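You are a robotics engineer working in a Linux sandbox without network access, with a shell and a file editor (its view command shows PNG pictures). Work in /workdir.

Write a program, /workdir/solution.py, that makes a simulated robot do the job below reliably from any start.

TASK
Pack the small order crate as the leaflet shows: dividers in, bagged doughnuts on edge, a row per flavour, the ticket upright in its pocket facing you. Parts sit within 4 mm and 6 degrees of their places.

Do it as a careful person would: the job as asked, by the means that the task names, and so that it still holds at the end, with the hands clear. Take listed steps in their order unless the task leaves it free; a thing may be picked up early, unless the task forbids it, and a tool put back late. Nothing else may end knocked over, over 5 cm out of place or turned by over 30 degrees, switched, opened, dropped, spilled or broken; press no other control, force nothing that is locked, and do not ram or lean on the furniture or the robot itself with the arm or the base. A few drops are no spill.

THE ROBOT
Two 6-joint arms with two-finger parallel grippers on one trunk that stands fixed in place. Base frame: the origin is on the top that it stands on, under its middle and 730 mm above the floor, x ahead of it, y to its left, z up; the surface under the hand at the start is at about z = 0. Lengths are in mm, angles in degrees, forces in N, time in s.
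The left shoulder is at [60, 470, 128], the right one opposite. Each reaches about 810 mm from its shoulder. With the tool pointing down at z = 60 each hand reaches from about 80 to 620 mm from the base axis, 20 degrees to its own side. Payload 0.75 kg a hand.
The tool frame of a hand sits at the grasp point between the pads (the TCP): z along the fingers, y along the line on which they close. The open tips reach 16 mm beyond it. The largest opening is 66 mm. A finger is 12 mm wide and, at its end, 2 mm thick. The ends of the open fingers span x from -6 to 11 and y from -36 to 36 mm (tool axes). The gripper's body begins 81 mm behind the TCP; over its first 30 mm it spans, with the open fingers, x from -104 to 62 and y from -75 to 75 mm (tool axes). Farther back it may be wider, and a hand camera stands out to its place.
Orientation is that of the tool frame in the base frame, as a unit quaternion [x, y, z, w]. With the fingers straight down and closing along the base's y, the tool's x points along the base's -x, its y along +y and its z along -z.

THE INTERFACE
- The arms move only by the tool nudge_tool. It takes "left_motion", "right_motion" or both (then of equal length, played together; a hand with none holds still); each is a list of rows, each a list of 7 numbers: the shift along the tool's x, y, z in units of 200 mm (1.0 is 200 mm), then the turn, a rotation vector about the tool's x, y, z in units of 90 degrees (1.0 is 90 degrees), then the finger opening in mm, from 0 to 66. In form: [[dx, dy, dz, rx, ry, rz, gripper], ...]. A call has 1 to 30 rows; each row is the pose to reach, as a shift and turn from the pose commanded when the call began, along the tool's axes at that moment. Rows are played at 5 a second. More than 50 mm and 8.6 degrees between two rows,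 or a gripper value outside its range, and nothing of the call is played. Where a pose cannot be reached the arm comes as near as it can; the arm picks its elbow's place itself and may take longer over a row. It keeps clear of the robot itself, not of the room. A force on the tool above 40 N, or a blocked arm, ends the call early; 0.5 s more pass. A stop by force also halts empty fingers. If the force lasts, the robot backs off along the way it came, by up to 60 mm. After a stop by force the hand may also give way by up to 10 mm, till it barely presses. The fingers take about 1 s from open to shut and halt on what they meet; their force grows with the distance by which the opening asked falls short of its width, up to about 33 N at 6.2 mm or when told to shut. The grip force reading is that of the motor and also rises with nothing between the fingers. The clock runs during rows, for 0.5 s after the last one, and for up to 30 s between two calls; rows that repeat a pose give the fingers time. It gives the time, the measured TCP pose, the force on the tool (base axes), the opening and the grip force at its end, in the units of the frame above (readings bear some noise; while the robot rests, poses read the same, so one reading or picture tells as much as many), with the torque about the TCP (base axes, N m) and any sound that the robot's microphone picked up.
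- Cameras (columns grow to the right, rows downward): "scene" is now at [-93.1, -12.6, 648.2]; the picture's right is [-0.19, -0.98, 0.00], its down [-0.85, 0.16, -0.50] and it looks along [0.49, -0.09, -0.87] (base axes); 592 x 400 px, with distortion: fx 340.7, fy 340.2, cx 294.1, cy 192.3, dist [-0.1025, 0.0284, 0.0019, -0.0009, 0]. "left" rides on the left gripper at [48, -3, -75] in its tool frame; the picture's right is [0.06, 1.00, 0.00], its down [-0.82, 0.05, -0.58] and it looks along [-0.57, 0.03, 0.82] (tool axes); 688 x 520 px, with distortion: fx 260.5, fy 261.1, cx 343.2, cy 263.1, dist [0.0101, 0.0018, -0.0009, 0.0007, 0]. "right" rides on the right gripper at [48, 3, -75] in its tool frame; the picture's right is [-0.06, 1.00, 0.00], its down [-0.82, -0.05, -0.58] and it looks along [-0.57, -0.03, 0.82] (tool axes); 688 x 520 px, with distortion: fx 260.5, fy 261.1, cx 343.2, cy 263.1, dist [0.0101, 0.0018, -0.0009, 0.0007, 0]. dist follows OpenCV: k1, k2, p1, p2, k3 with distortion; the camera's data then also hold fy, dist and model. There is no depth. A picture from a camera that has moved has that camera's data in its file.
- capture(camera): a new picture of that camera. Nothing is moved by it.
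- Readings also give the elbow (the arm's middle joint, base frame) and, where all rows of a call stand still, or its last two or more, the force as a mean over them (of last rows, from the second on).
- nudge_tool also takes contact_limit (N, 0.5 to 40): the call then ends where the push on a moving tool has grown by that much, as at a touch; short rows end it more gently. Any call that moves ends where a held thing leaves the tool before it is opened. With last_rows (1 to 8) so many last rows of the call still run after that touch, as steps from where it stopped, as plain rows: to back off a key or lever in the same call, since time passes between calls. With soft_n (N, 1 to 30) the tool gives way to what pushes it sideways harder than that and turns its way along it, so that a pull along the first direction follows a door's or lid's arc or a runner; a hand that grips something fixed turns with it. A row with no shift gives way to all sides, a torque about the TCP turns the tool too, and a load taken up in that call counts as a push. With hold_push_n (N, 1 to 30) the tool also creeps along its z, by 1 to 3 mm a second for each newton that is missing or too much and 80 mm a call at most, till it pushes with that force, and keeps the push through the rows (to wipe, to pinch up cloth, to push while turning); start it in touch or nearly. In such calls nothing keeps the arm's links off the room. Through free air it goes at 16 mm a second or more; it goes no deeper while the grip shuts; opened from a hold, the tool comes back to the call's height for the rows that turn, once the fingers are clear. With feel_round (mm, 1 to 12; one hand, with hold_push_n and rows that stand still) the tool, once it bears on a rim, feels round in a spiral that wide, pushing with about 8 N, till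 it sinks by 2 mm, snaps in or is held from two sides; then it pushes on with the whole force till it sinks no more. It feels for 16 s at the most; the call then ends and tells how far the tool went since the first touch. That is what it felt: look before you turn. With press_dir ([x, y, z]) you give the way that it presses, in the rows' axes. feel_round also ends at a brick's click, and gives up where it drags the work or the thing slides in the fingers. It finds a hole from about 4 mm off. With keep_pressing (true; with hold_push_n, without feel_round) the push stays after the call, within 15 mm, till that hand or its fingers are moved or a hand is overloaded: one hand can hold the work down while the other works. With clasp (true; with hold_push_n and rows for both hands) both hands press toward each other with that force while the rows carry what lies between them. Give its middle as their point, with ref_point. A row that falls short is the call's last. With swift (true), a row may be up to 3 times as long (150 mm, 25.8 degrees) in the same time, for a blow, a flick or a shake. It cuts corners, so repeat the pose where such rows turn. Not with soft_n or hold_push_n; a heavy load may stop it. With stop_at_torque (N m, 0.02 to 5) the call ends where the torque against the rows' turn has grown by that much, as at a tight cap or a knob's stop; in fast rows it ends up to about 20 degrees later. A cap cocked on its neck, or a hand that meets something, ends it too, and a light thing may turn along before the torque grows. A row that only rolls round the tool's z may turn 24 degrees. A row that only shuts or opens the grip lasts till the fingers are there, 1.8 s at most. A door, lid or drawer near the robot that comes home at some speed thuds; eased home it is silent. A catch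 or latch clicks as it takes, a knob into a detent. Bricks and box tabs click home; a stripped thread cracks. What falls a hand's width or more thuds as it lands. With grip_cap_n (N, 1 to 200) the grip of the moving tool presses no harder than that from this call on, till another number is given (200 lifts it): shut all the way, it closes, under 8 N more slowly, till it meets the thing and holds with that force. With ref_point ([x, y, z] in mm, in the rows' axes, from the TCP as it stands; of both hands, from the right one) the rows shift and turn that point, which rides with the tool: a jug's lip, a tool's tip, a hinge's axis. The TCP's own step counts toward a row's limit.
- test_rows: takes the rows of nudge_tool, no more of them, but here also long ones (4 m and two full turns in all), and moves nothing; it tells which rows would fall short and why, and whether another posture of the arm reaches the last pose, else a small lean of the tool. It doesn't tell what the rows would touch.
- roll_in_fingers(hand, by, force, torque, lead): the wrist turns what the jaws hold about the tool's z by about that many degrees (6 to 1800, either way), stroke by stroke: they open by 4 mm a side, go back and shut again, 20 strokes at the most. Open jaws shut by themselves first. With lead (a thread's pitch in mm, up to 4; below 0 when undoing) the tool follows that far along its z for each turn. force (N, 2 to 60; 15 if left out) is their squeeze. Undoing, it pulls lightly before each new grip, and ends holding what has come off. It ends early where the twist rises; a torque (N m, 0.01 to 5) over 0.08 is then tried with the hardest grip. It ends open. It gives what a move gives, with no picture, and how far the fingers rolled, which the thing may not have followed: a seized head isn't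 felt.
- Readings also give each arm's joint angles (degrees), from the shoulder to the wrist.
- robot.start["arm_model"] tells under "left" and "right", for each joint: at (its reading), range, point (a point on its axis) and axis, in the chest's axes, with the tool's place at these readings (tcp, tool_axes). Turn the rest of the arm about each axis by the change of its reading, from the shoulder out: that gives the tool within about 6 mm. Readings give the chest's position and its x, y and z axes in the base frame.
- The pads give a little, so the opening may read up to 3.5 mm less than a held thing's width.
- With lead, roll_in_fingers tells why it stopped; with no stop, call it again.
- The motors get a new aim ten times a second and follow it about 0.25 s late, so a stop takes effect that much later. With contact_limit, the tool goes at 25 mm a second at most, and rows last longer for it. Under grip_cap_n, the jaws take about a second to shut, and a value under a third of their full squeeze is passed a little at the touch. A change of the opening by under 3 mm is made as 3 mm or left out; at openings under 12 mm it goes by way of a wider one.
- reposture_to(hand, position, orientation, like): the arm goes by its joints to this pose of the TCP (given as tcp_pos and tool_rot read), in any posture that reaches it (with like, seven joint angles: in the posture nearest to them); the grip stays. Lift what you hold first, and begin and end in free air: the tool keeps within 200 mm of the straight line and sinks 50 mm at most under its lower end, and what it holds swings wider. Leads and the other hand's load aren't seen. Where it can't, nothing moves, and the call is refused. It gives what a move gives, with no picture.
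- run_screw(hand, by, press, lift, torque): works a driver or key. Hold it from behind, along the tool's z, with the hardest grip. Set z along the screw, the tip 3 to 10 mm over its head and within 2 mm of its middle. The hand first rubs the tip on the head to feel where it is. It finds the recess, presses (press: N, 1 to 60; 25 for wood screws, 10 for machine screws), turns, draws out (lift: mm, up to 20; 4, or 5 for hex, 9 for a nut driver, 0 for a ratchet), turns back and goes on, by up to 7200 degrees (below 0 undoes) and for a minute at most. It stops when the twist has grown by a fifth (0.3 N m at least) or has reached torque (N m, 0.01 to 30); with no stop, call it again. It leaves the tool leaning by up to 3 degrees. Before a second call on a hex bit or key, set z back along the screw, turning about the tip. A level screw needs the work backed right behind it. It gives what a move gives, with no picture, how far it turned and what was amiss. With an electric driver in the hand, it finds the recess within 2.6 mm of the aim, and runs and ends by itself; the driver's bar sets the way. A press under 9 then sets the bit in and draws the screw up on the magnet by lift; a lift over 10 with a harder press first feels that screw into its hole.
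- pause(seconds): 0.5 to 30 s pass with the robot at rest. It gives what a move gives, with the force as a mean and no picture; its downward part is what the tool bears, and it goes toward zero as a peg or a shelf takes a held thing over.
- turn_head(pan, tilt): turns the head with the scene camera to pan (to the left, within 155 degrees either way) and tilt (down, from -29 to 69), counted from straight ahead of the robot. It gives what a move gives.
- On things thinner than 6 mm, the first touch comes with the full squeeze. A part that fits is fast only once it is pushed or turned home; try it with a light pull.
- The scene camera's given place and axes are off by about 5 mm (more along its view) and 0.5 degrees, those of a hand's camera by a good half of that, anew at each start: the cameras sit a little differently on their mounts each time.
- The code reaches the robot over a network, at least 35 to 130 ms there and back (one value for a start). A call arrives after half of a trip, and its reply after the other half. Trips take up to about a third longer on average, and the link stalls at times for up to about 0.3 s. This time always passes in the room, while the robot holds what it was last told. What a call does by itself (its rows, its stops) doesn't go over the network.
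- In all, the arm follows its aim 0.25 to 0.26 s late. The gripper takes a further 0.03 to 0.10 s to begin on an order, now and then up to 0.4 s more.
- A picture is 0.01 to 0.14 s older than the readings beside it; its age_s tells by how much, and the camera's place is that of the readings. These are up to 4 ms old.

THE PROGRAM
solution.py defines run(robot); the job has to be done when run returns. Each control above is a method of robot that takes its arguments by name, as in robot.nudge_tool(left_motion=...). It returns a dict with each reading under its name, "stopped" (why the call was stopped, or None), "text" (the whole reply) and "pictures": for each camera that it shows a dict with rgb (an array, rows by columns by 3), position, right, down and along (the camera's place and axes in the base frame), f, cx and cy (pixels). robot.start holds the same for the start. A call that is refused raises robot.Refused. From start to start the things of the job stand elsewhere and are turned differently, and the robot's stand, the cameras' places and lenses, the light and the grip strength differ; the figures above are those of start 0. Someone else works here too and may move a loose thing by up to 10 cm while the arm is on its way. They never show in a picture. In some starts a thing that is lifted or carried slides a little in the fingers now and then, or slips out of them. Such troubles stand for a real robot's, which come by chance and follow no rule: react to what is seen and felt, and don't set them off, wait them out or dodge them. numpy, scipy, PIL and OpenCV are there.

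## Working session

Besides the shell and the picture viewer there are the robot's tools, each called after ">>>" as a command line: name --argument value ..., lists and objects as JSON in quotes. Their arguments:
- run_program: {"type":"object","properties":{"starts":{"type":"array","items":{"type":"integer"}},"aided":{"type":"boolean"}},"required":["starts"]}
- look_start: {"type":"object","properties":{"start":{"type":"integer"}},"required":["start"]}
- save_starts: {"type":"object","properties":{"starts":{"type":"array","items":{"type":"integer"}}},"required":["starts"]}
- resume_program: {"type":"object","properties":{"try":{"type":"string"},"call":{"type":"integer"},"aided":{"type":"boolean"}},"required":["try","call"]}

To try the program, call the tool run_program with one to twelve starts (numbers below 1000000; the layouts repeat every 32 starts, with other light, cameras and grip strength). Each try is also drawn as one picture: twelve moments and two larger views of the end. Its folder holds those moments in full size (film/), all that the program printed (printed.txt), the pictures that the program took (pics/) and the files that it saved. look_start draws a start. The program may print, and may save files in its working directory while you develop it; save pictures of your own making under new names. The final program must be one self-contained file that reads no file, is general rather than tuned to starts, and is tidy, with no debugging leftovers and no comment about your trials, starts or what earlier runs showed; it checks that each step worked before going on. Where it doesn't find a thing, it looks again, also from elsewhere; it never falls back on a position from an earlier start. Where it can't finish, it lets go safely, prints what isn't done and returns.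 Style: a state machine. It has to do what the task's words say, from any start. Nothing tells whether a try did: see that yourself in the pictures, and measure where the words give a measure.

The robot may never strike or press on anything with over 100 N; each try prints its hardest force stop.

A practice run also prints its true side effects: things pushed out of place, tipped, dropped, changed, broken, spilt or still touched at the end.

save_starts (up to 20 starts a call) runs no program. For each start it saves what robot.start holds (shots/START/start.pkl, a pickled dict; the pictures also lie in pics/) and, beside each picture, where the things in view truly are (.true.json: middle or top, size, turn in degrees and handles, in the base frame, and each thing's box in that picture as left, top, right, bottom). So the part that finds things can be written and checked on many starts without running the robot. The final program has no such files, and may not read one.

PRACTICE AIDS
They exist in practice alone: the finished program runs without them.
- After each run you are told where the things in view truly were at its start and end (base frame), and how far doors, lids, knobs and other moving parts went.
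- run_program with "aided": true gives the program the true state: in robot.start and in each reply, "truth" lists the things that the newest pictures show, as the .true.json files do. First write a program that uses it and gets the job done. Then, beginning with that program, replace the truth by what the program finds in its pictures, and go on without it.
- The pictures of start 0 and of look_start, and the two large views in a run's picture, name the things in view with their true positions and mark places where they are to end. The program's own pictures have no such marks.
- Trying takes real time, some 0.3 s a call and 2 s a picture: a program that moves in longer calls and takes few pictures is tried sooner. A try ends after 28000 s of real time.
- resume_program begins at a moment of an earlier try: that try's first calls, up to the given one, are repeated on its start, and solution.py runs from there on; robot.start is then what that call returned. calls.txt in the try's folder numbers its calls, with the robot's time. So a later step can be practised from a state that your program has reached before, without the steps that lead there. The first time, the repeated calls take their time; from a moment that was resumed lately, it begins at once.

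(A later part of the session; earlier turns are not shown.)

```bash
cd /workdir && cat parts/p8_job.py
```

```text
# ---------------------------------------------------------------------------- the job

HOME = np.array([0.0, -20, 95, 0, 75, 0])
TUCKED = np.array([-10.0, 90, 0, 100])
HEAD_TURNS = (((0, 60), (42, 58), (-42, 58)), ((15, 50), (70, 62), (-70, 62), (-15, 68)))
DITHER = ((0, 0), (0, 1.2), (0, -1.2), (1.2, 0), (-1.2, 0), (0, 2.4), (0, -2.4))
PATIENCE = 8        # troubles in a row before the job is given up
MOST_PLANS = 70
MOST_SEATINGS = 3   # of one place


class Job:
    """The states of the job. Each is a method that returns the name of the next."""

    def __init__(self, robot):
        self.robot = robot
        self.balances = {camera: Balance() for camera in ("scene", *SIDES)}
        first = {side: View(side, robot.start["pictures"][side], self.balances[side]) for side in SIDES}
        self.calibration = Calibration({side: inv(reading_of(robot.start, side)) @ first[side].stated for side in SIDES})
        self.arms = {side: Arm(robot, side, self.calibration) for side in SIDES}
        self.views, self.clutter, self.calibrated = [], None, False
        self.crate = Part(KINDS["crate"], None)
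        self.parts, self.trays, self.holders = [], [], {}
        self.packed, self.seatings = [], Counter()
        self.plan, self.grip, self.held_shape, self.seat = NO_PLAN, None, None, None
        self.plans = self.troubles = self.misses = 0

    # ------------------------------------------------------------------ what is known

    @property
    def arm(self):
        return self.arms[self.plan.side]

    @property
    def load(self):
        return NO_LOAD if self.grip is None else load_of(self.plan.part.kind, self.grip)

    def bodies(self, without=None):
        loose = [(part.kind.body, part.pose) for part in [self.crate] + self.parts if part is not without and part.pose is not None]
        packed = [(place.kind.body, self.crate.pose @ place.pose) for place in self.packed]
        return loose + packed + [(TRAY, tray) for tray in self.trays] + list(self.holders.values())

    def planner(self, without=None):
        if without is None and self.grip is not None:
            without = self.plan.part
        return Planner(self.calibration, Room(self.clutter, self.bodies(without)))

    def open_places(self):
        """The empty places of the first step of the leaflet that has any."""
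        steps = ([place for place in step if place not in self.packed] for step in STEPS)
        return next((places for places in steps if places), [])

    def wanted(self, name):
        return sum(place.kind.name == name for place in PLACES if place not in self.packed)

    def holding(self):
        kind = self.plan.part.kind
        return kind.width / 2 - 0.7 < self.arm.width < kind.width + 6

    def distrust_hold(self, cost):
        self.plan.part.failed.append((self.plan.side, self.plan.hold, cost))

    # ------------------------------------------------------------------ seeing

    def look(self, camera):
        picture = self.robot.capture(camera=camera)["pictures"][camera]
        return self.calibration.correct(View(camera, picture, self.balances[camera]))

    def see_fingers(self, view, opening):
        """Learns from the fingers how the camera sits on the hand."""
        expected = self.calibration.expect(lambda: inv(self.calibration.mount(view.camera)), spread(0.1, 0.1, 0.1, 0.02, 0.02, 0.02))
        found = fit(view, finger_shape(opening), *expected[:2])
        note(self, "fingers", view, found)
        if found.share > 0.4:
            self.calibration.learn(expected, found)

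    def see_crate(self, view, least, rounds=3):
        """Learns from the crate; gives its pose as this view has it, or None if it does not show."""
        def model():
            return inv(self.calibration.camera(view)) @ self.calibration.crate()

        lever = carry(inv(model()))
        expected = self.calibration.expect(model, lever @ Calibration.UNMODELLED @ lever.T)
        found = fit(view, crate_shape, *expected[:2], crate_outline, rounds)
        note(self, "crate", view, found, expected[0])
        if found.share < least:
            return None
        self.calibration.learn(expected, found)
        self.crate.pose = self.calibration.crate()
        return self.calibration.correct(view).pose @ found.pose

    def follow_crate(self, view, least=0.45):
        """The pose of the crate, which may have been nudged, in a view of a hand."""
        for sigma, sigma_yaw, rounds, share in ((1.5, 0.6, 3, 0.55), (8, 4, 9, least)):
            self.calibration.loosen_crate(sigma, sigma_yaw)
            crate = self.see_crate(view, share, rounds)
            if crate is not None:
                return crate
        raise Trouble("the crate is not where it was")

    def follow_part(self, part, sigma, sigma_yaw):
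        """Corrects, with the working hand's camera, the pose of a loose part."""
        view = self.look(self.plan.side)
        if part is self.crate:
            self.follow_crate(view, 0.33)
            return
        found = recognise(view, part.kind.loose_look, part.pose, on_table(sigma, sigma_yaw), 3)
        note(self, "part", view, found, part.pose)
        if found.score < 0.15:
            raise Trouble(f"the {part.kind.name} is not where it was")
        part.pose = found.pose

    def follow_grip(self, view):
        """Corrects how the part sits in the fingers, where it may have slid or swung."""
        kind, mount = self.plan.part.kind, self.calibration.mount(view.camera)
        guess, lever = inv(self.grip @ mount), carry(self.grip @ frame(PINCH))
        still, slid = (fit(view, self.held_shape, guess, lever @ spread(along, 0.2, down, 0.3, swing, 0.3) @ lever.T, rounds=3)
                       for along, down, swing in ((0.7, 0.7, 0.4), (4, 6, 7)))
        moved_by = norm(apply(inv(guess) @ slid.pose, kind.body) - kind.body, axis=1).mean()
        found = slid if slid.score > still.score + 5 and moved_by > 1.7 + kind.width / 40 else still
        note(self, "held", view, found, guess, still, slid)
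        if found.share > 0.2:
            self.grip = inv(mount @ found.pose)

    def verify(self, views, places, slack):
        """Counts a part as loose again if it does not sit in its place, going by the view that shows it best."""
        crates = [self.follow_crate(view) for view in views]
        for place in places:
            seats = [crate @ place.pose for crate in crates]
            fits = [recognise(view, place.kind.packed_look, seat, on_table(3, 4), 3) for view, seat in zip(views, seats)]
            best = np.argmax([found.score for found in fits])
            miss = between(seats[best], fits[best].pose)
            note(self, "check", views[best], fits[best], seats[best], place)
            if fits[best].score < 0.08:
                self.packed.remove(place)
                raise Trouble(f"{place.name} is not in its place")
            if (norm(miss[:2]) > slack or abs(miss[5]) > 5) and self.seatings[place] < MOST_SEATINGS:
                self.packed.remove(place)
                self.parts.append(Part(place.kind, fits[best].pose))

    def look_around(self, thoroughly):
        """Takes new views of the table: with the head, and if need be with the hands too."""
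        self.views = []
        for pan, tilt in HEAD_TURNS[0] + HEAD_TURNS[1] * thoroughly:
            self.robot.turn_head(pan=pan, tilt=tilt)
            self.views.append(self.look("scene"))
        if self.clutter is None:
            self.clutter = clutter_of(self.views, [])
        for side, waist, roll in product(SIDES * thoroughly, (0, 45, 90), (0, 160)):
            joints = np.r_[waist * -np.sign(SHOULDERS[side][1]), TUCKED, roll]
            if self.grip is None and self.planner().strain(side, joints) < 3:
                self.go(side, joints)
                self.views.append(self.look(side))

    def spot_crate(self):
        """Finds the crate anew in the views."""
        before = self.crate.pose
        for view in self.views:
            pose = find_crate(view)
            if pose is not None:
                flipped = before is not None and abs(wrap(yaw_of(pose) - yaw_of(before))) > 90
                self.calibration.set_crate(pose @ turn(2, 180 * flipped), 12, 1.5)
                if self.see_crate(view, 0.25) is not None:
                    return
        raise Trouble("the crate is not in sight")

    def spot(self, count, apart, avoid, finder, *arguments):
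        """The poses, `apart` from each other and from those to `avoid`, of what a finder finds in the views.

        The head's views come first; those of the hands only make up the count.
        """
        poses = []
        for from_head in (True, False):
            if from_head or len(poses) < count:
                fits = [found for view in self.views if (view.camera == "scene") == from_head for found in finder(view, *arguments)]
                poses += [found.pose for found in distinct(fits, apart) if all(gap(found.pose, other) > apart for other in poses + avoid)]
        return poses

    def map_table(self):
        """Finds the loose things in the views, and how high the rest may be."""
        self.views = [self.calibration.correct(view) for view in self.views]
        before, self.parts = self.parts, []
        packed = [self.crate.pose @ place.pose for place in self.packed]
        self.trays = self.spot(0, 160, [], find_trays, self.crate.pose)
        for flavour in FLAVOURS:
            for pose in self.spot(self.wanted(flavour), 35, packed, find_doughnuts, flavour):
                raised = covers(self.crate.kind.body, self.crate.pose, pose) or any(covers(TRAY, tray, pose) for tray in self.trays)
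                self.parts.append(Part(KINDS[flavour], upright(pose, 36 + TRAY[0, 2] * raised)))
        count = self.wanted("divider")
        for pose in self.spot(1, 100, [self.crate.pose], find_dividers, count)[:1] if count else []:
            self.parts += [Part(KINDS["divider"], pose @ shift(y=offset)) for offset in divider_offsets(count)]
            if count == 2:
                self.holders["divider"] = DIVIDER_HOLDER, pose
        others = packed + [part.pose for part in self.parts] + [pose for name, (_, pose) in self.holders.items() if name != "ticket"]
        for pose in self.spot(1, 42, others, find_tickets)[:1] if self.wanted("ticket") else []:
            self.parts.append(Part(KINDS["ticket"], pose @ turn(2, 180 * (yaw_of(pose) > 0))))
            self.holders["ticket"] = TICKET_BLOCK, pose
        for part in self.parts:
            part.failed = [way for old in before if old.kind is part.kind and gap(old.pose, part.pose) < 18 for way in old.failed]
        self.clutter = clutter_of(self.views, self.bodies())
        note(self, "map", None, None)

    # ------------------------------------------------------------------ moving

    def go(self, side, joints):
        """Moves an arm through the open, once the other is out of its way."""
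        for arm, end in [(other, HOME) for other in self.arms.values() if other.side != side] + [(self.arms[side], joints)]:
            if abs(arm.goal - end).max() > 0.5:
                arm.travel(self.planner().route(arm.side, arm.goal, end, self.load if arm.side == self.plan.side else NO_LOAD))

    def go_to(self, side, tool):
        self.go(side, self.calibration.joints(side, tool))

    def above(self, tool, rise):
        high = self.planner().above(self.plan.side, tool, rise, self.load)[1]
        if high is None:
            raise Trouble("the place is out of reach")
        return high

    def withdraw(self, rise):
        """Goes straight up from between things, then on to the height for carrying."""
        start = self.calibration.tool(self.plan.side, self.arm.goal)
        self.arm.glide(shift(z=35) @ start, 5, free=False)
        self.arm.glide(self.above(start, rise), 12)

    def view_crate(self, side, tilt=0, roll=0):
        """Takes a view in which a hand's camera has the whole crate before it."""
        middle = apply(self.crate.pose, 40 * Z)
        way, planner = middle - SHOULDERS[side], self.planner()
        base = frame(middle) @ turn(2, np.arctan2(way[1], way[0]) / RAD) @ turn(0, tilt)
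        poses = [(lean, base @ turn(1, -lean) @ DOWN @ turn(2, roll) @ shift(25, 0, -190)) for lean in range(-10, 65, 5)]
        self.go_to(side, min(poses, key=lambda pair: (pair[0] / 30) ** 2 + planner.strain_at(side, pair[1]))[1])
        return self.look(side)

    def nearest_first(self):
        return sorted(SIDES, key=lambda side: gap(frame(SHOULDERS[side]), self.crate.pose))

    # ------------------------------------------------------------------ the states

    def start(self):
        for arm in self.arms.values():
            arm.travel([np.r_[arm.goal[0], TUCKED, arm.goal[5]], HOME])
        return "survey"

    def survey(self):
        if self.clutter is not None:
            self.go(SIDES[0], HOME)
        self.look_around(thoroughly=self.troubles > 1)
        self.spot_crate()
        if not self.calibrated:
            self.clutter = clutter_of(self.views, self.bodies())
            return "calibrate"
        if self.grip is None:
            self.map_table()
        return "choose"

    def calibrate(self):
        """Each hand looks at its fingers and, from three sides, at the crate."""
        pocket = 0
        for side in self.nearest_first():
            sightings = 0
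            for tilt, roll, opening in ((0, 0, 66), (14, 50, 41), (-14, -50, 54), (10, -25, 66), (-10, 25, 48)):
                if sightings < 3:
                    self.arms[side].opening = opening
                    view = self.view_crate(side, tilt, roll)
                    self.see_fingers(view, self.arms[side].width)
                    self.views.append(view)
                    crate = self.see_crate(view, 0.55, 9)
                    if crate is not None:
                        sightings += 1
                        pocket += sum(sign * shown(view, "blue", crate, (0, sign * 101, 71), (30, 1.5, 1)) for sign in (1, -1))
            if sightings < 2:
                raise Trouble(f"the {side} camera does not make out the crate")
        note(self, "pocket", None, pocket)
        self.calibration.state[Calibration.CRATE][2] += 180 * (pocket < 0)
        self.crate.pose, self.calibrated = self.calibration.crate(), True
        self.map_table()
        return "choose"

    def choose(self):
        places = self.open_places()
        self.plans += 1
        if not places:
            return "inspect"
        if self.plans > MOST_PLANS:
            return "give_up"
        if self.grip is not None:
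            return self.choose_for_held(places)
        if not self.packed and abs(wrap(yaw_of(self.crate.pose) - POCKET_FAR)) > 15:
            tickets = [part for part in self.parts if part.kind.name == "ticket"]
            plan = self.planner(self.crate).turning(self.crate, tickets)
        else:
            parts = [part for part in self.parts if part.kind is places[0].kind]
            if not parts:
                raise Trouble(f"no {places[0].kind.name} is in sight")
            plan = self.planner().next_move(parts, places, self.crate.pose)
        note(self, "plan", None, plan)
        if plan.cost > HOPELESS:
            raise Trouble("no arm can make the next move")
        self.plan, self.misses = plan, 0
        return "approach"

    def choose_for_held(self, places):
        """Packs what is in the hand if it can; else it goes back to where it stood."""
        planner, held = self.planner(), self.plan._replace(cost=0, hold=self.plan.hold._replace(tool=self.grip))
        plan = cheapest(planner.packing([held], place, self.crate.pose) for place in places if place.kind is held.part.kind)
        if plan.cost < HOPELESS and held.hold.square and self.misses < len(DITHER):
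            self.plan = plan._replace(hold=self.plan.hold)
            return "align"
        self.distrust_hold(4)
        self.plan = self.plan._replace(goal=held.part.pose, place=None)
        return "set_down"

    def approach(self):
        """Looks at the part from above; plans anew if it is not as it was thought to be."""
        part, hold = self.plan.part, self.plan.hold
        before = part.pose
        self.arm.opening = part.kind.opening
        self.go_to(self.plan.side, self.above(part.pose @ hold.tool @ shift(z=-50), rise_of(part.kind, part.pose) - 40))
        self.follow_part(part, 7, 10)
        if gap(before, part.pose) > 20 or abs(between(before, part.pose)[5]) > 12:
            return "choose"
        if not self.arm.allows([shift(z=height) @ part.pose @ hold.tool for height in (50, 25, -2)]):
            self.distrust_hold(HOPELESS)
            return "choose"
        return "grasp"

    def grasp(self):
        part, hold, arm = self.plan.part, self.plan.hold, self.arm
        tips = apply(part.pose @ hold.tool, [(PINCH[0], side * (part.kind.opening / 2 + 6), -4) for side in (-1, 1)])
        if self.planner(part).room.clearance(np.c_[tips, (6, 6)]) < 6:
            arm.opening = min(part.kind.opening, part.kind.width + 8)
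        arm.glide(shift(z=25) @ part.pose @ hold.tool @ shift(z=-25), 12)
        self.follow_part(part, 2, 3)
        self.distrust_hold(4)
        arm.settle(shift(z=30 + 10 * (part is self.crate)) @ part.pose @ hold.tool)
        if not arm.lower(part.pose @ hold.tool, 3):
            raise Trouble(f"the fingers landed on the {part.kind.name}")
        arm.rest()
        arm.grip(0, part.kind.force)
        note(self, "grasp", None, arm.width)
        if not self.holding():
            raise Trouble(f"the fingers missed the {part.kind.name}")
        part.failed.pop()
        self.grip = hold.tool @ moved(between(part.pose @ hold.tool, arm.tool) * ([1, 0, 1, 0, 1, 0] if hold.square else 1))
        self.held_shape = part.kind.held_shape
        if part.kind.name in FLAVOURS:
            view = self.look(arm.side)
            note(self, "reference", view, None, inv(self.grip @ self.calibration.mount(arm.side)))
            self.held_shape = tailored(view, self.held_shape, inv(self.grip @ self.calibration.mount(arm.side)))
        self.withdraw(rise_of(part.kind, part.pose))
        return "align" if self.plan.place else "set_down"

    def set_down(self):
        part, goal, arm = self.plan.part, self.plan.goal, self.arm
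        self.go_to(arm.side, self.above(goal @ self.grip, rise_of(part.kind, goal)))
        if part is not self.crate and self.plan.hold.square:
            self.follow_grip(self.look(arm.side))
        note(self, "carried", None, None)
        arm.glide(shift(z=25) @ goal @ self.grip, 10)
        arm.lower(shift(z=-1) @ goal @ self.grip, 4)
        arm.rest()
        part.pose = upright(arm.tool @ inv(self.grip), goal[2, 3])
        arm.grip(part.kind.opening)
        self.grip = None
        self.withdraw(rise_of(part.kind, goal))
        if part is self.crate:
            self.calibration.set_crate(part.pose, 5, 3)
            self.follow_crate(self.view_crate(arm.side))
        return "choose"

    def align(self):
        """Brings the part over its place, and sees how the two lie to each other."""
        place, arm, kind = self.plan.place, self.arm, self.plan.part.kind
        seat = min((place.pose @ side for side in kind.turns), key=lambda pose: abs(between(self.plan.goal, self.crate.pose @ pose)[5]))
        self.go_to(arm.side, shift(z=rise_of(kind, seat)) @ self.crate.pose @ place.aside @ seat @ self.grip)
        view = self.look(arm.side)
        self.seat = self.follow_crate(view) @ seat
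        self.follow_grip(view)
        if not self.holding():
            raise Trouble(f"the {kind.name} has left the fingers")
        if not arm.allows([self.seat @ shift(z=height) @ self.grip for height in (50, 25, -2)]):
            self.distrust_hold(HOPELESS)
            self.misses = len(DITHER)
            return "choose"
        return "insert"

    def insert(self):
        place, arm, kind = self.plan.place, self.arm, self.plan.part.kind
        depth = place.mouth - place.pose[2, 3] - kind.body[:, 2].min()
        seat = self.seat @ shift(*DITHER[self.misses])

        def tool(height):
            return seat @ shift(z=height) @ self.grip

        for _ in range(3):
            arm.settle(tool(depth + 7))
            miss = change_of(inv(seat @ shift(z=depth + 7)) @ arm.tool @ inv(self.grip))
            if abs(miss[1]) < 0.7 and abs(miss[0]) < 1.5:
                break
        note(self, "hover", None, miss)
        entered = arm.lower(tool(depth - 7), 3.5)
        note(self, "entered", None, entered)
        seated = entered and (arm.lower(tool(0), 1.5) or arm.tool[2, 3] - tool(0)[2, 3] < 4)
        note(self, "seated", None, seated)
        arm.rest()
        if not self.holding():
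            raise Trouble(f"the {kind.name} has left the fingers")
        if not seated:
            arm.glide(tool(depth + 20), 5, free=False)
            self.misses += 1
            return "align" if self.misses < len(DITHER) else "choose"
        arm.grip(max(kind.width + 6, 14))
        self.parts.remove(self.plan.part)
        self.packed.append(place)
        self.seatings[place] += 1
        self.grip = None
        self.withdraw(75)
        return "check"

    def check(self):
        self.verify([self.look(self.plan.side)], [self.plan.place], 3.0)
        self.troubles = 0
        return "choose"

    def inspect(self):
        """Looks the whole crate over once more."""
        side = self.nearest_first()[0]
        self.arms[side].opening = 66
        self.verify([self.view_crate(side, tilt, roll) for tilt, roll in ((10, 35), (-10, -35))], PLACES, 4.0)
        return "choose" if self.open_places() else "finish"

    def recover(self):
        """Frees the working hand from whatever it is among."""
        if self.plan.side:
            arm = self.arm
            arm.rest()
            if self.grip is not None and not self.holding():
                self.grip = None
            if self.grip is None and arm.opening == 0:
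                arm.grip(self.plan.part.kind.opening)
            if arm.tool[2, 3] < 150:
                self.withdraw(max(170 - arm.tool[2, 3], 40))
        return "survey" if self.troubles <= PATIENCE else "give_up"

    def give_up(self):
        """Puts back what is in the hand."""
        if self.grip is not None:
            self.plan = self.plan._replace(goal=self.plan.part.pose, place=None)
            self.set_down()
        return "finish"

    def finish(self):
        if self.clutter is not None:
            self.go(SIDES[0], HOME)
        return "report"

    def report(self):
        missing = [place.name for place in PLACES if place not in self.packed]
        print(f"Not done: {', '.join(missing)}." if missing else "The crate is packed.")


def run(robot):
    job, state = Job(robot), "start"
    while state:
        try:
            state = getattr(job, state)()
        except (Trouble, robot.Refused) as trouble:
            note(job, "TROUBLE", None, f"{state}: {trouble}")
            job.troubles += 1
            state = "recover" if job.troubles <= PATIENCE + 3 else "report"
```

```bash
cd /workdir && cat parts/p1_geometry.py parts/p2_kinematics.py parts/p3_vision.py
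```

```text
"""Packs the small order crate: dividers, three rows of doughnuts, the ticket.

Lengths are in mm and angles in degrees. A pose is a 4x4 matrix, and a small change of
a pose is a 6-vector (shift, rotation vector) in the axes of that pose.
"""
from collections import Counter, namedtuple
from contextlib import suppress
from functools import cached_property
from itertools import product

import cv2
import numpy as np
from scipy.optimize import linear_sum_assignment
from scipy.spatial.transform import Rotation

# ---------------------------------------------------------------------------- geometry

X, Y, Z = np.eye(3)
RAD = np.pi / 180
inv = np.linalg.inv
norm = np.linalg.norm


def frame(position=(0, 0, 0), axes=np.eye(3)):
    pose = np.eye(4)
    pose[:3, :3], pose[:3, 3] = axes, position
    return pose


def shift(x=0.0, y=0.0, z=0.0):
    return frame((x, y, z))


def turn(axis, angle):
    """A turn about the x (0), y (1) or z (2) axis."""
    pose = np.eye(4)
    i, j = (axis + 1) % 3, (axis + 2) % 3
    pose[i, i] = pose[j, j] = np.cos(angle * RAD)
    pose[j, i] = np.sin(angle * RAD)
    pose[i, j] = -pose[j, i]
    return pose


def standing(x, y, z, yaw):
    return shift(x, y, z) @ turn(2, yaw)


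def yaw_of(pose):
    return np.arctan2(pose[1, 0], pose[0, 0]) / RAD


def wrap(angle, period=360):
    return (angle + period / 2) % period - period / 2


def apply(pose, points):
    return np.asarray(points, float) @ pose[:3, :3].T + pose[:3, 3]


def moved(change):
    return frame(change[:3], cv2.Rodrigues(np.asarray(change[3:], float) * RAD)[0])


def change_of(pose):
    return np.r_[pose[:3, 3], Rotation.from_matrix(pose[:3, :3]).as_rotvec(degrees=True)]


def between(a, b):
    return change_of(inv(a) @ b)


def carry(pose):
    """The matrix that takes small changes from the axes of `pose` to those it is given in."""
    axes, matrix = pose[:3, :3], np.zeros((6, 6))
    matrix[:3, :3] = matrix[3:, 3:] = axes
    matrix[:3, 3:] = np.cross(pose[:3, 3], axes.T).T * RAD
    return matrix


def spread(*sigmas):
    return np.diag(np.square(sigmas, dtype=float))


def ramp(value, low, high):
    """0 at `low`, 1 at `high`, clipped beyond."""
    return np.clip((value - low) / (high - low), 0, 1)


def unit(vectors):
    return vectors / (norm(vectors, axis=-1, keepdims=True) + 1e-9)


# ---------------------------------------------------------------------------- the arms' geometry

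SIDES = ("left", "right")
SHOULDERS = {"left": np.array([60.0, 470, 128]), "right": np.array([60.0, -470, 128])}
UPPER_ARM, FOREARM, HAND = np.array([59.55, 0, 300]), 300.0, 199.7
JOINT_LOW = np.array([-170, -99, 20, -170, 12, -170])
JOINT_HIGH = np.array([170, 66, 172, 170, 122, 170])
DOWN = turn(1, 180)


def links(side, joints):
    """The frames of the shoulder, the elbow, the wrist and the tool."""
    shoulder = frame(SHOULDERS[side]) @ turn(2, joints[0]) @ turn(1, joints[1])
    elbow = shoulder @ frame(UPPER_ARM) @ turn(1, joints[2])
    wrist = elbow @ shift(z=FOREARM) @ turn(2, joints[3]) @ turn(1, joints[4])
    return shoulder, elbow, wrist, wrist @ turn(2, joints[5]) @ shift(z=HAND)


def tool_at(side, joints):
    return links(side, joints)[-1]


def joints_at(side, tool):
    """The elbow-up posture for a pose of the tool; the arm is stretched where that is too far."""
    wrist = tool[:3, 3] - HAND * tool[:3, 2] - SHOULDERS[side]
    upper, kink = norm(UPPER_ARM), np.arctan2(UPPER_ARM[0], UPPER_ARM[2])
    bend = np.arccos(np.clip((wrist @ wrist - upper ** 2 - FOREARM ** 2) / (2 * upper * FOREARM), -1, 1))
    lean = np.arctan2(norm(wrist[:2]), wrist[2]) - np.arctan2(FOREARM * np.sin(bend), upper + FOREARM * np.cos(bend))
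    waist, shoulder, elbow = np.array([np.arctan2(wrist[1], wrist[0]), lean - kink, bend + kink]) / RAD
    rest = (turn(2, waist) @ turn(1, shoulder + elbow)).T @ tool
    hand = np.arctan2(rest[1, 2], rest[0, 2]), np.arccos(np.clip(rest[2, 2], -1, 1)), np.arctan2(rest[2, 1], -rest[2, 0])
    return np.r_[waist, shoulder, elbow, np.array(hand) / RAD]


def within_limits(joints):
    return bool(((joints > JOINT_LOW) & (joints < JOINT_HIGH)).all())


def reading_of(reply, side):
    return frame(reply[f"{side}_tcp_pos"], Rotation.from_quat(reply[f"{side}_tool_rot"]).as_matrix())


class Calibration:
    """A Kalman filter over what the readings leave out, and over the crate's place.

    For each arm it holds the error of its foot, of its joints' zeros and of its camera's mount,
    and for the head that of its camera's mount.
    """
    ARM = [1.5, 1.5, 1.5, 0.35, 0.35, 0.1, 1.2, 0.5, 0.7, 3.0, 1.0, 2.5, 2.0, 2.3, 3.3, 0.2, 0.2, 0.2]
    FOOT, ZEROS, MOUNT = slice(0, 6), slice(6, 12), slice(12, 18)
    HEAD, CRATE = slice(36, 42), slice(42, 45)
    UNMODELLED = spread(0.6, 0.6, 0.6, 0.13, 0.13, 0.13)

    def __init__(self, mounts):
        self.mounts = mounts
        self.state = np.zeros(45)
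        self.doubt = spread(*self.ARM, *self.ARM, 3.5, 3.5, 7, 0.55, 0.55, 0.5, 1, 1, 1)

    def part(self, side, which):
        return self.state[18 * SIDES.index(side):][which]

    def tool(self, side, joints):
        return moved(self.part(side, self.FOOT)) @ tool_at(side, joints + self.part(side, self.ZEROS))

    def joints(self, side, tool):
        return joints_at(side, inv(moved(self.part(side, self.FOOT))) @ tool) - self.part(side, self.ZEROS)

    def mount(self, side):
        return self.mounts[side] @ moved(self.part(side, self.MOUNT))

    def camera(self, view):
        if view.camera == "scene":
            return view.stated @ moved(self.state[self.HEAD])
        joints = joints_at(view.camera, view.stated @ inv(self.mounts[view.camera]))
        return self.tool(view.camera, joints) @ self.mount(view.camera)

    def correct(self, view):
        view.pose, view.doubt, _ = self.expect(lambda: self.camera(view), self.UNMODELLED)
        return view

    def crate(self):
        x, y, yaw = self.state[self.CRATE]
        return standing(x, y, 0, yaw)

    def set_crate(self, pose, sigma, sigma_yaw):
        self.state[self.CRATE] = *pose[:2, 3], yaw_of(pose)
        self.doubt[self.CRATE, :] = self.doubt[:, self.CRATE] = 0
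        self.loosen_crate(sigma, sigma_yaw)

    def loosen_crate(self, sigma, sigma_yaw):
        self.doubt[self.CRATE, self.CRATE] += spread(sigma, sigma, sigma_yaw)

    def expect(self, model, noise):
        """The pose that `model` gives for the present state, its doubt, and its slopes over the state."""
        pose, slopes = model(), np.zeros((6, len(self.state)))
        for k in range(len(self.state)):
            self.state[k] += 0.01
            slopes[:, k] = between(pose, model()) / 0.01
            self.state[k] -= 0.01
        return pose, slopes @ self.doubt @ slopes.T + noise, slopes

    def learn(self, expected, seen):
        """Takes in a fit that began from what `expect` gave."""
        pose, doubt, slopes = expected
        gain = self.doubt @ slopes.T @ inv(doubt)
        self.state += gain @ between(pose, seen.pose)
        self.doubt -= gain @ (doubt - seen.doubt) @ gain.T


# ---------------------------------------------------------------------------- pictures

TABLE_TINT = np.array([-0.205, -0.095])   # log(red / green), log(blue / green) against grey
TABLE_GREEN = 105.0


class Balance:
    """One camera's colour cast and brightness, learnt from the table and the grey things."""
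    BIN, REACH = 0.0125, 0.8

    def __init__(self):
        self.counts = self.greens = 0

    def correct(self, rgb):
        pixels = cv2.blur(rgb.astype(np.float32), (4, 4))[::4, ::4].reshape(-1, 3)
        pixels = pixels[(pixels.max(1) > 45) & (pixels.max(1) < 245)]
        tint = np.log((pixels[:, [0, 2]] + 8) / (pixels[:, 1:2] + 8))
        bins = dict(bins=round(2 * self.REACH / self.BIN), range=[(-self.REACH, self.REACH)] * 2)
        self.counts = self.counts + np.histogram2d(*tint.T, **bins)[0]
        self.greens = self.greens + np.histogram2d(*tint.T, weights=pixels[:, 1], **bins)[0]
        counts = cv2.GaussianBlur(self.counts, (0, 0), 1.5) + 1e-6
        offset = np.round(TABLE_TINT / self.BIN).astype(int)
        both = np.sqrt(counts) * np.sqrt(np.roll(counts, -offset, (0, 1)))
        peak = np.array(np.unravel_index(both.argmax(), both.shape))
        table = tuple(peak + offset)
        green = cv2.GaussianBlur(self.greens, (0, 0), 1.5)[table] / counts[table]
        red, blue = np.exp(-((peak + 0.5) * self.BIN - self.REACH))
        gains = np.array([red, 1, blue]) * TABLE_GREEN / np.clip(green, 50, 160)
        return (rgb * gains).astype(np.float32)


class View:
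    """A picture with its camera, and maps that tell how much each pixel looks like a material."""

    def __init__(self, camera, picture, balance):
        self.camera = camera
        axes = np.array([picture["right"], picture["down"], picture["along"]], float).T
        self.stated = frame(picture["position"], Rotation.from_matrix(axes).as_matrix())
        self.pose, self.doubt = self.stated, spread(0, 0, 0, 0, 0, 0)
        self.focal = np.array([picture["f"], picture.get("fy", picture["f"])], float)
        self.centre = np.array([picture["cx"], picture["cy"]], float)
        self.dist = np.array(picture.get("dist", [0] * 5), float)
        self.rgb = cv2.GaussianBlur(balance.correct(picture["rgb"]), (0, 0), 0.7)
        self.size = np.array(self.rgb.shape[1::-1])
        self.maps = {}

    def pixels(self, points):
        """Where points, given in the camera's axes, show in the picture."""
        depth = np.maximum(points[..., 2], 1)
        x, y = points[..., 0] / depth, points[..., 1] / depth
        k1, k2, p1, p2, k3 = self.dist
        r = np.minimum(x * x + y * y, 4)
        radial = 1 + r * (k1 + r * (k2 + r * k3))
        return np.stack([x * radial + 2 * p1 * x * y + p2 * (r + 2 * x * x),
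                         y * radial + p1 * (r + 2 * y * y) + 2 * p2 * x * y], -1) * self.focal + self.centre

    def project(self, points):
        return self.pixels(apply(inv(self.pose), points))

    def ground(self, pixels, height):
        """The points at that height which show at these pixels."""
        matrix = np.array([[self.focal[0], 0, self.centre[0]], [0, self.focal[1], self.centre[1]], [0, 0, 1]])
        flat = cv2.undistortPoints(np.asarray(pixels, float).reshape(-1, 1, 2), matrix, self.dist)[:, 0]
        rays = np.c_[flat, np.ones(len(flat))] @ self.pose[:3, :3].T
        return self.pose[:3, 3] + rays * ((height - self.pose[2, 3]) / np.minimum(rays[:, 2:], -1e-3))

    def sample(self, name, pixels, outside=0.0):
        flat = np.asarray(pixels, np.float32).reshape(-1, 2)
        flat = np.r_[flat, np.zeros((-len(flat) % 256 + 256, 2), np.float32)].reshape(-1, 256, 2)
        values = cv2.remap(self[name], flat, None, cv2.INTER_LINEAR, borderValue=outside)
        return values.ravel()[:np.size(pixels) // 2].reshape(np.shape(pixels)[:-1])

    @cached_property
    def tints(self):
        red, green, blue = np.moveaxis(np.log(self.rgb + 8), 2, 0)
        return red - green, blue - green, self.rgb.max(2)

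    def __getitem__(self, name):
        if name not in self.maps:
            self.maps[name] = np.asarray(MAPS[name](self, *self.tints), np.float32)
        return self.maps[name]


def grown(mask, pixels):
    disc = cv2.getStructuringElement(cv2.MORPH_ELLIPSE, (2 * abs(pixels) + 1,) * 2)
    return (cv2.dilate if pixels > 0 else cv2.erode)(np.asarray(mask, np.uint8), disc)


# Each map is made from the view, log(red / green), log(blue / green) and the brightest channel.
MAPS = {
    "light": lambda v, r, b, top: np.log(v.rgb.mean(2) + 15) * 4,
    "bright": lambda v, r, b, top: top / 60,
    "nothing": lambda v, r, b, top: 0 * top,
    "table": lambda v, r, b, top: ramp(r, -0.05, -0.16) * ramp(b, 0.12, 0.0) * ramp(top, 25, 40),
    "not table": lambda v, r, b, top: 1 - v["table"],
    "blue": lambda v, r, b, top: ramp(b - r, 0.3, 0.8) * ramp(r, 0, -0.15),
    "warm": lambda v, r, b, top: ramp(r - b, 0.1, 0.7) * ramp(top, 25, 40),
    "bun": lambda v, r, b, top: ramp(b, -0.15, -0.45) * ramp(r, -0.05, 0.05) * ramp(r, 0.42, 0.28) * ramp(top, 45, 70),
    "strawberry": lambda v, r, b, top: ramp(r, 0.5, 1.0) * ramp(b, 0.45, 0.25),
    "chocolate": lambda v, r, b, top: (ramp(r + b / 2, 0.03, 0.22) * ramp(r, 0.8, 0.6) * ramp(b, 0.2, 0.05)
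                                       * ramp(top, 135, 105) * ramp(top, 18, 30)),
    "pineapple": lambda v, r, b, top: ramp(b, -0.75, -1.5) * ramp(r, 0.45, 0.3),
    "blueberry": lambda v, r, b, top: ramp(b, 0.2, 0.55) * ramp(r, 0, 0.25),
    "wood": lambda v, r, b, top: ramp(r, 0.1, 0.28) * ramp(r, 0.8, 0.65) * ramp(b, -0.1, -0.28) * ramp(b, -1.0, -0.8),
    "paper": lambda v, r, b, top: np.log(v.rgb.min(2) + 15) * 3,
    "coloured": lambda v, r, b, top: ramp(np.hypot(r, b), 0.3, 0.5),
    "robot": lambda v, r, b, top: grown(grown((top < 48) & (np.hypot(r, b) < 0.25), -3), 6),
    "not crate": lambda v, r, b, top: np.maximum(v["robot"], grown(v["coloured"] > 0.5, 2)),
}

# ---------------------------------------------------------------------------- fitting shapes to pictures

# Points on edges of a shape, the edges' directions, the directions in which `feature` is higher
# (zero: either way) and the map that tells where they may be hidden.
Edges = namedtuple("Edges", "points along inward feature cover")
Fit = namedtuple("Fit", "pose doubt score share")


def lines(segments, feature, cover="robot", spacing=5.0):
    """Edges from (start, end, inward) triples."""
    start, end, inward = np.moveaxis(np.asarray(segments, float).reshape(-1, 3, 3), 1, 0)
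    counts = np.maximum(1, np.round(norm(end - start, axis=1) / spacing)).astype(int)
    which = np.repeat(np.arange(len(counts)), counts)
    share = (np.arange(len(which)) - (np.cumsum(counts) - counts)[which] + 0.5) / counts[which]
    return Edges(start[which] + share[:, None] * (end - start)[which], unit(end - start)[which], inward[which], feature, cover)


def outline(corners, eye, feature, spacing=5.0, cover="robot"):
    """The silhouette of the convex body with these corners."""
    middle = corners.mean(0)
    ahead = unit(middle - eye)
    right = unit(np.cross(ahead, [0.3, 0.9, 0.1]))
    sight = (corners - eye) @ np.array([right, np.cross(ahead, right), ahead]).T
    hull = cv2.convexHull((1000 * sight[:, :2] / np.maximum(sight[:, 2:], 1)).astype(np.float32), returnPoints=False)
    start = corners[hull[:, 0]]
    end = np.roll(start, 1, 0)
    return lines(np.stack([start, end, unit(middle - (start + end) / 2)], 1), feature, cover, spacing)


def only(edges, keep):
    return Edges(*(part[keep] for part in edges[:3]), *edges[3:])


def find_edges(view, edges, pose, reach):
    """Seeks each edge within `reach` pixels across its expected place.

    Gives, for the points in sight, the offsets found, the edges' strengths (0 to 1), how the
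    expected places depend on the pose, and those points' edges.
    """
    points = apply(pose, edges.points)
    at = view.pixels(points)
    seen = (points[:, 2] > 15) & (view.sample(edges.cover, at, 1) < 0.5) & (abs(at - view.size / 2) < view.size / 2 - 4).all(1)
    edges, points, at = only(edges, seen), points[seen], at[seen]
    across = unit(view.pixels(points + edges.along @ pose[:3, :3].T) - at)[:, ::-1] * [-1, 1]
    side = np.sign(((view.pixels(points + edges.inward @ pose[:3, :3].T) - at) * across).sum(1))[:, None]
    steps = np.arange(-reach - 1, reach + 1.1, 0.5)
    comb = at[:, None] + steps[:, None] * across[:, None]
    profile, hidden = view.sample(edges.feature, comb), view.sample(edges.cover, comb, 1) > 0
    slope = profile[:, 4:] - profile[:, :-4]
    slope = np.where(side == 0, abs(slope), slope * side) * ~(hidden[:, 4:] | hidden[:, :-4])
    steps = steps[2:-2]
    best = (np.minimum(slope, 0.7) + 0.1 * slope - 0.25 * abs(steps) / reach).argmax(1).clip(1, len(steps) - 2)
    before, peak, after = (slope[np.arange(len(best)), best + k] for k in (-1, 0, 1))
    offset = steps[best] + 0.5 * np.clip(0.5 * (before - after) / np.minimum(before - 2 * peak + after, -1e-6), -1, 1)
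    gain = across * view.focal / points[:, 2:]
    pull = np.c_[gain, -(gain * points[:, :2]).sum(1) / points[:, 2]] @ pose[:3, :3]
    return offset, ramp(peak, 0.1, 0.4), np.c_[pull, np.cross(edges.points, pull) * RAD], edges


def tailored(view, shape, pose):
    """The edges of a shape that show clearly at this pose (in the camera's axes), moved to where they show."""
    clear = []
    for edges in shape(inv(pose)[:3, 3]):
        offset, strength, slopes, edges = find_edges(view, edges, pose, 8)
        way = slopes[:, :3] / norm(slopes[:, :3], axis=1, keepdims=True) ** 2
        clear.append(only(edges._replace(points=edges.points + offset[:, None] * way), strength > 0.6))
    return lambda eye: clear


def track(view, shape, pose, guess, weight, reaches):
    """Pulls a pose (in the camera's axes) onto the edges, held to `guess` with `weight`."""
    for reach in reaches:
        found = [find_edges(view, edges, pose, reach)[:3] for edges in shape(inv(pose)[:3, 3])]
        offset, strength, slopes = (np.concatenate(part) for part in zip(*found))
        drift, step = between(guess, pose), np.zeros(6)
        for _ in range(4):
            miss = offset - slopes @ step
            trust = strength / (1 + (miss / (0.3 * reach)) ** 2) ** 2 / (1 + 0.6 * reach) ** 2
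            known = slopes.T @ (slopes * trust[:, None]) + weight
            step = np.linalg.solve(known, slopes.T @ (trust * offset) - weight @ drift)
        pose = pose @ moved(step)
    match = strength * np.exp(-(miss / (0.5 * reach)) ** 2)
    score = (match - 0.25).sum() - 0.5 * (drift + step) @ weight @ (drift + step)
    return Fit(pose, inv(known), score, match.sum() / max(len(match), 10))


def fit(view, shape, guess, doubt, rough=None, rounds=2):
    """The best pose, in the camera's axes, of a shape that is expected at `guess` with `doubt`.

    A shape is a function from the eye's place, in the shape's axes, to a list of Edges.
    Rounds of random starts are drawn in turn from the doubt and from near the best pose so far.
    """
    weight, random = inv(doubt), np.random.default_rng(0)
    slopes = np.concatenate([find_edges(view, edges, guess, 2)[2] for edges in shape(inv(guess)[:3, 3])])
    blur = np.sqrt(((slopes @ doubt) * slopes).sum() / max(len(slopes), 1))
    reaches = [reach for reach in (24, 14, 8, 5, 3) if reach <= max(2 * blur, 5)]
    fine = (7, 5, 3, 2, 2) if blur > 3 else (3, 2, 2)
    best = track(view, shape, guess, guess, weight, (*reaches[:-2], *fine))
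    for k in range(rounds):
        centre, scale = (best.pose, 0.3) if k % 3 else (guess, 1)
        starts = [track(view, rough or shape, centre @ moved(change), guess, weight, reaches)
                  for change in random.multivariate_normal(np.zeros(6), doubt * scale, 10)]
        starts = sorted(starts, key=lambda start: -start.score)[:3]
        best = max([best] + [track(view, shape, start.pose, guess, weight, fine) for start in starts], key=lambda f: f.score)
    return best


def locate(view, shape, guess, doubt, rough=None, rounds=2):
    """Like `fit`, but with both poses in the base frame and the camera's own doubt added."""
    guess = inv(view.pose) @ guess
    lever = carry(inv(guess))
    found = fit(view, shape, guess, doubt + lever @ view.doubt @ lever.T, rough, rounds)
    return found._replace(pose=view.pose @ found.pose)


def on_table(sigma, sigma_yaw, sigma_height=0.5):
    """The doubt about a thing that is known to stand upright."""
    return spread(sigma, sigma, sigma_height, 0.3, 0.3, sigma_yaw)
```

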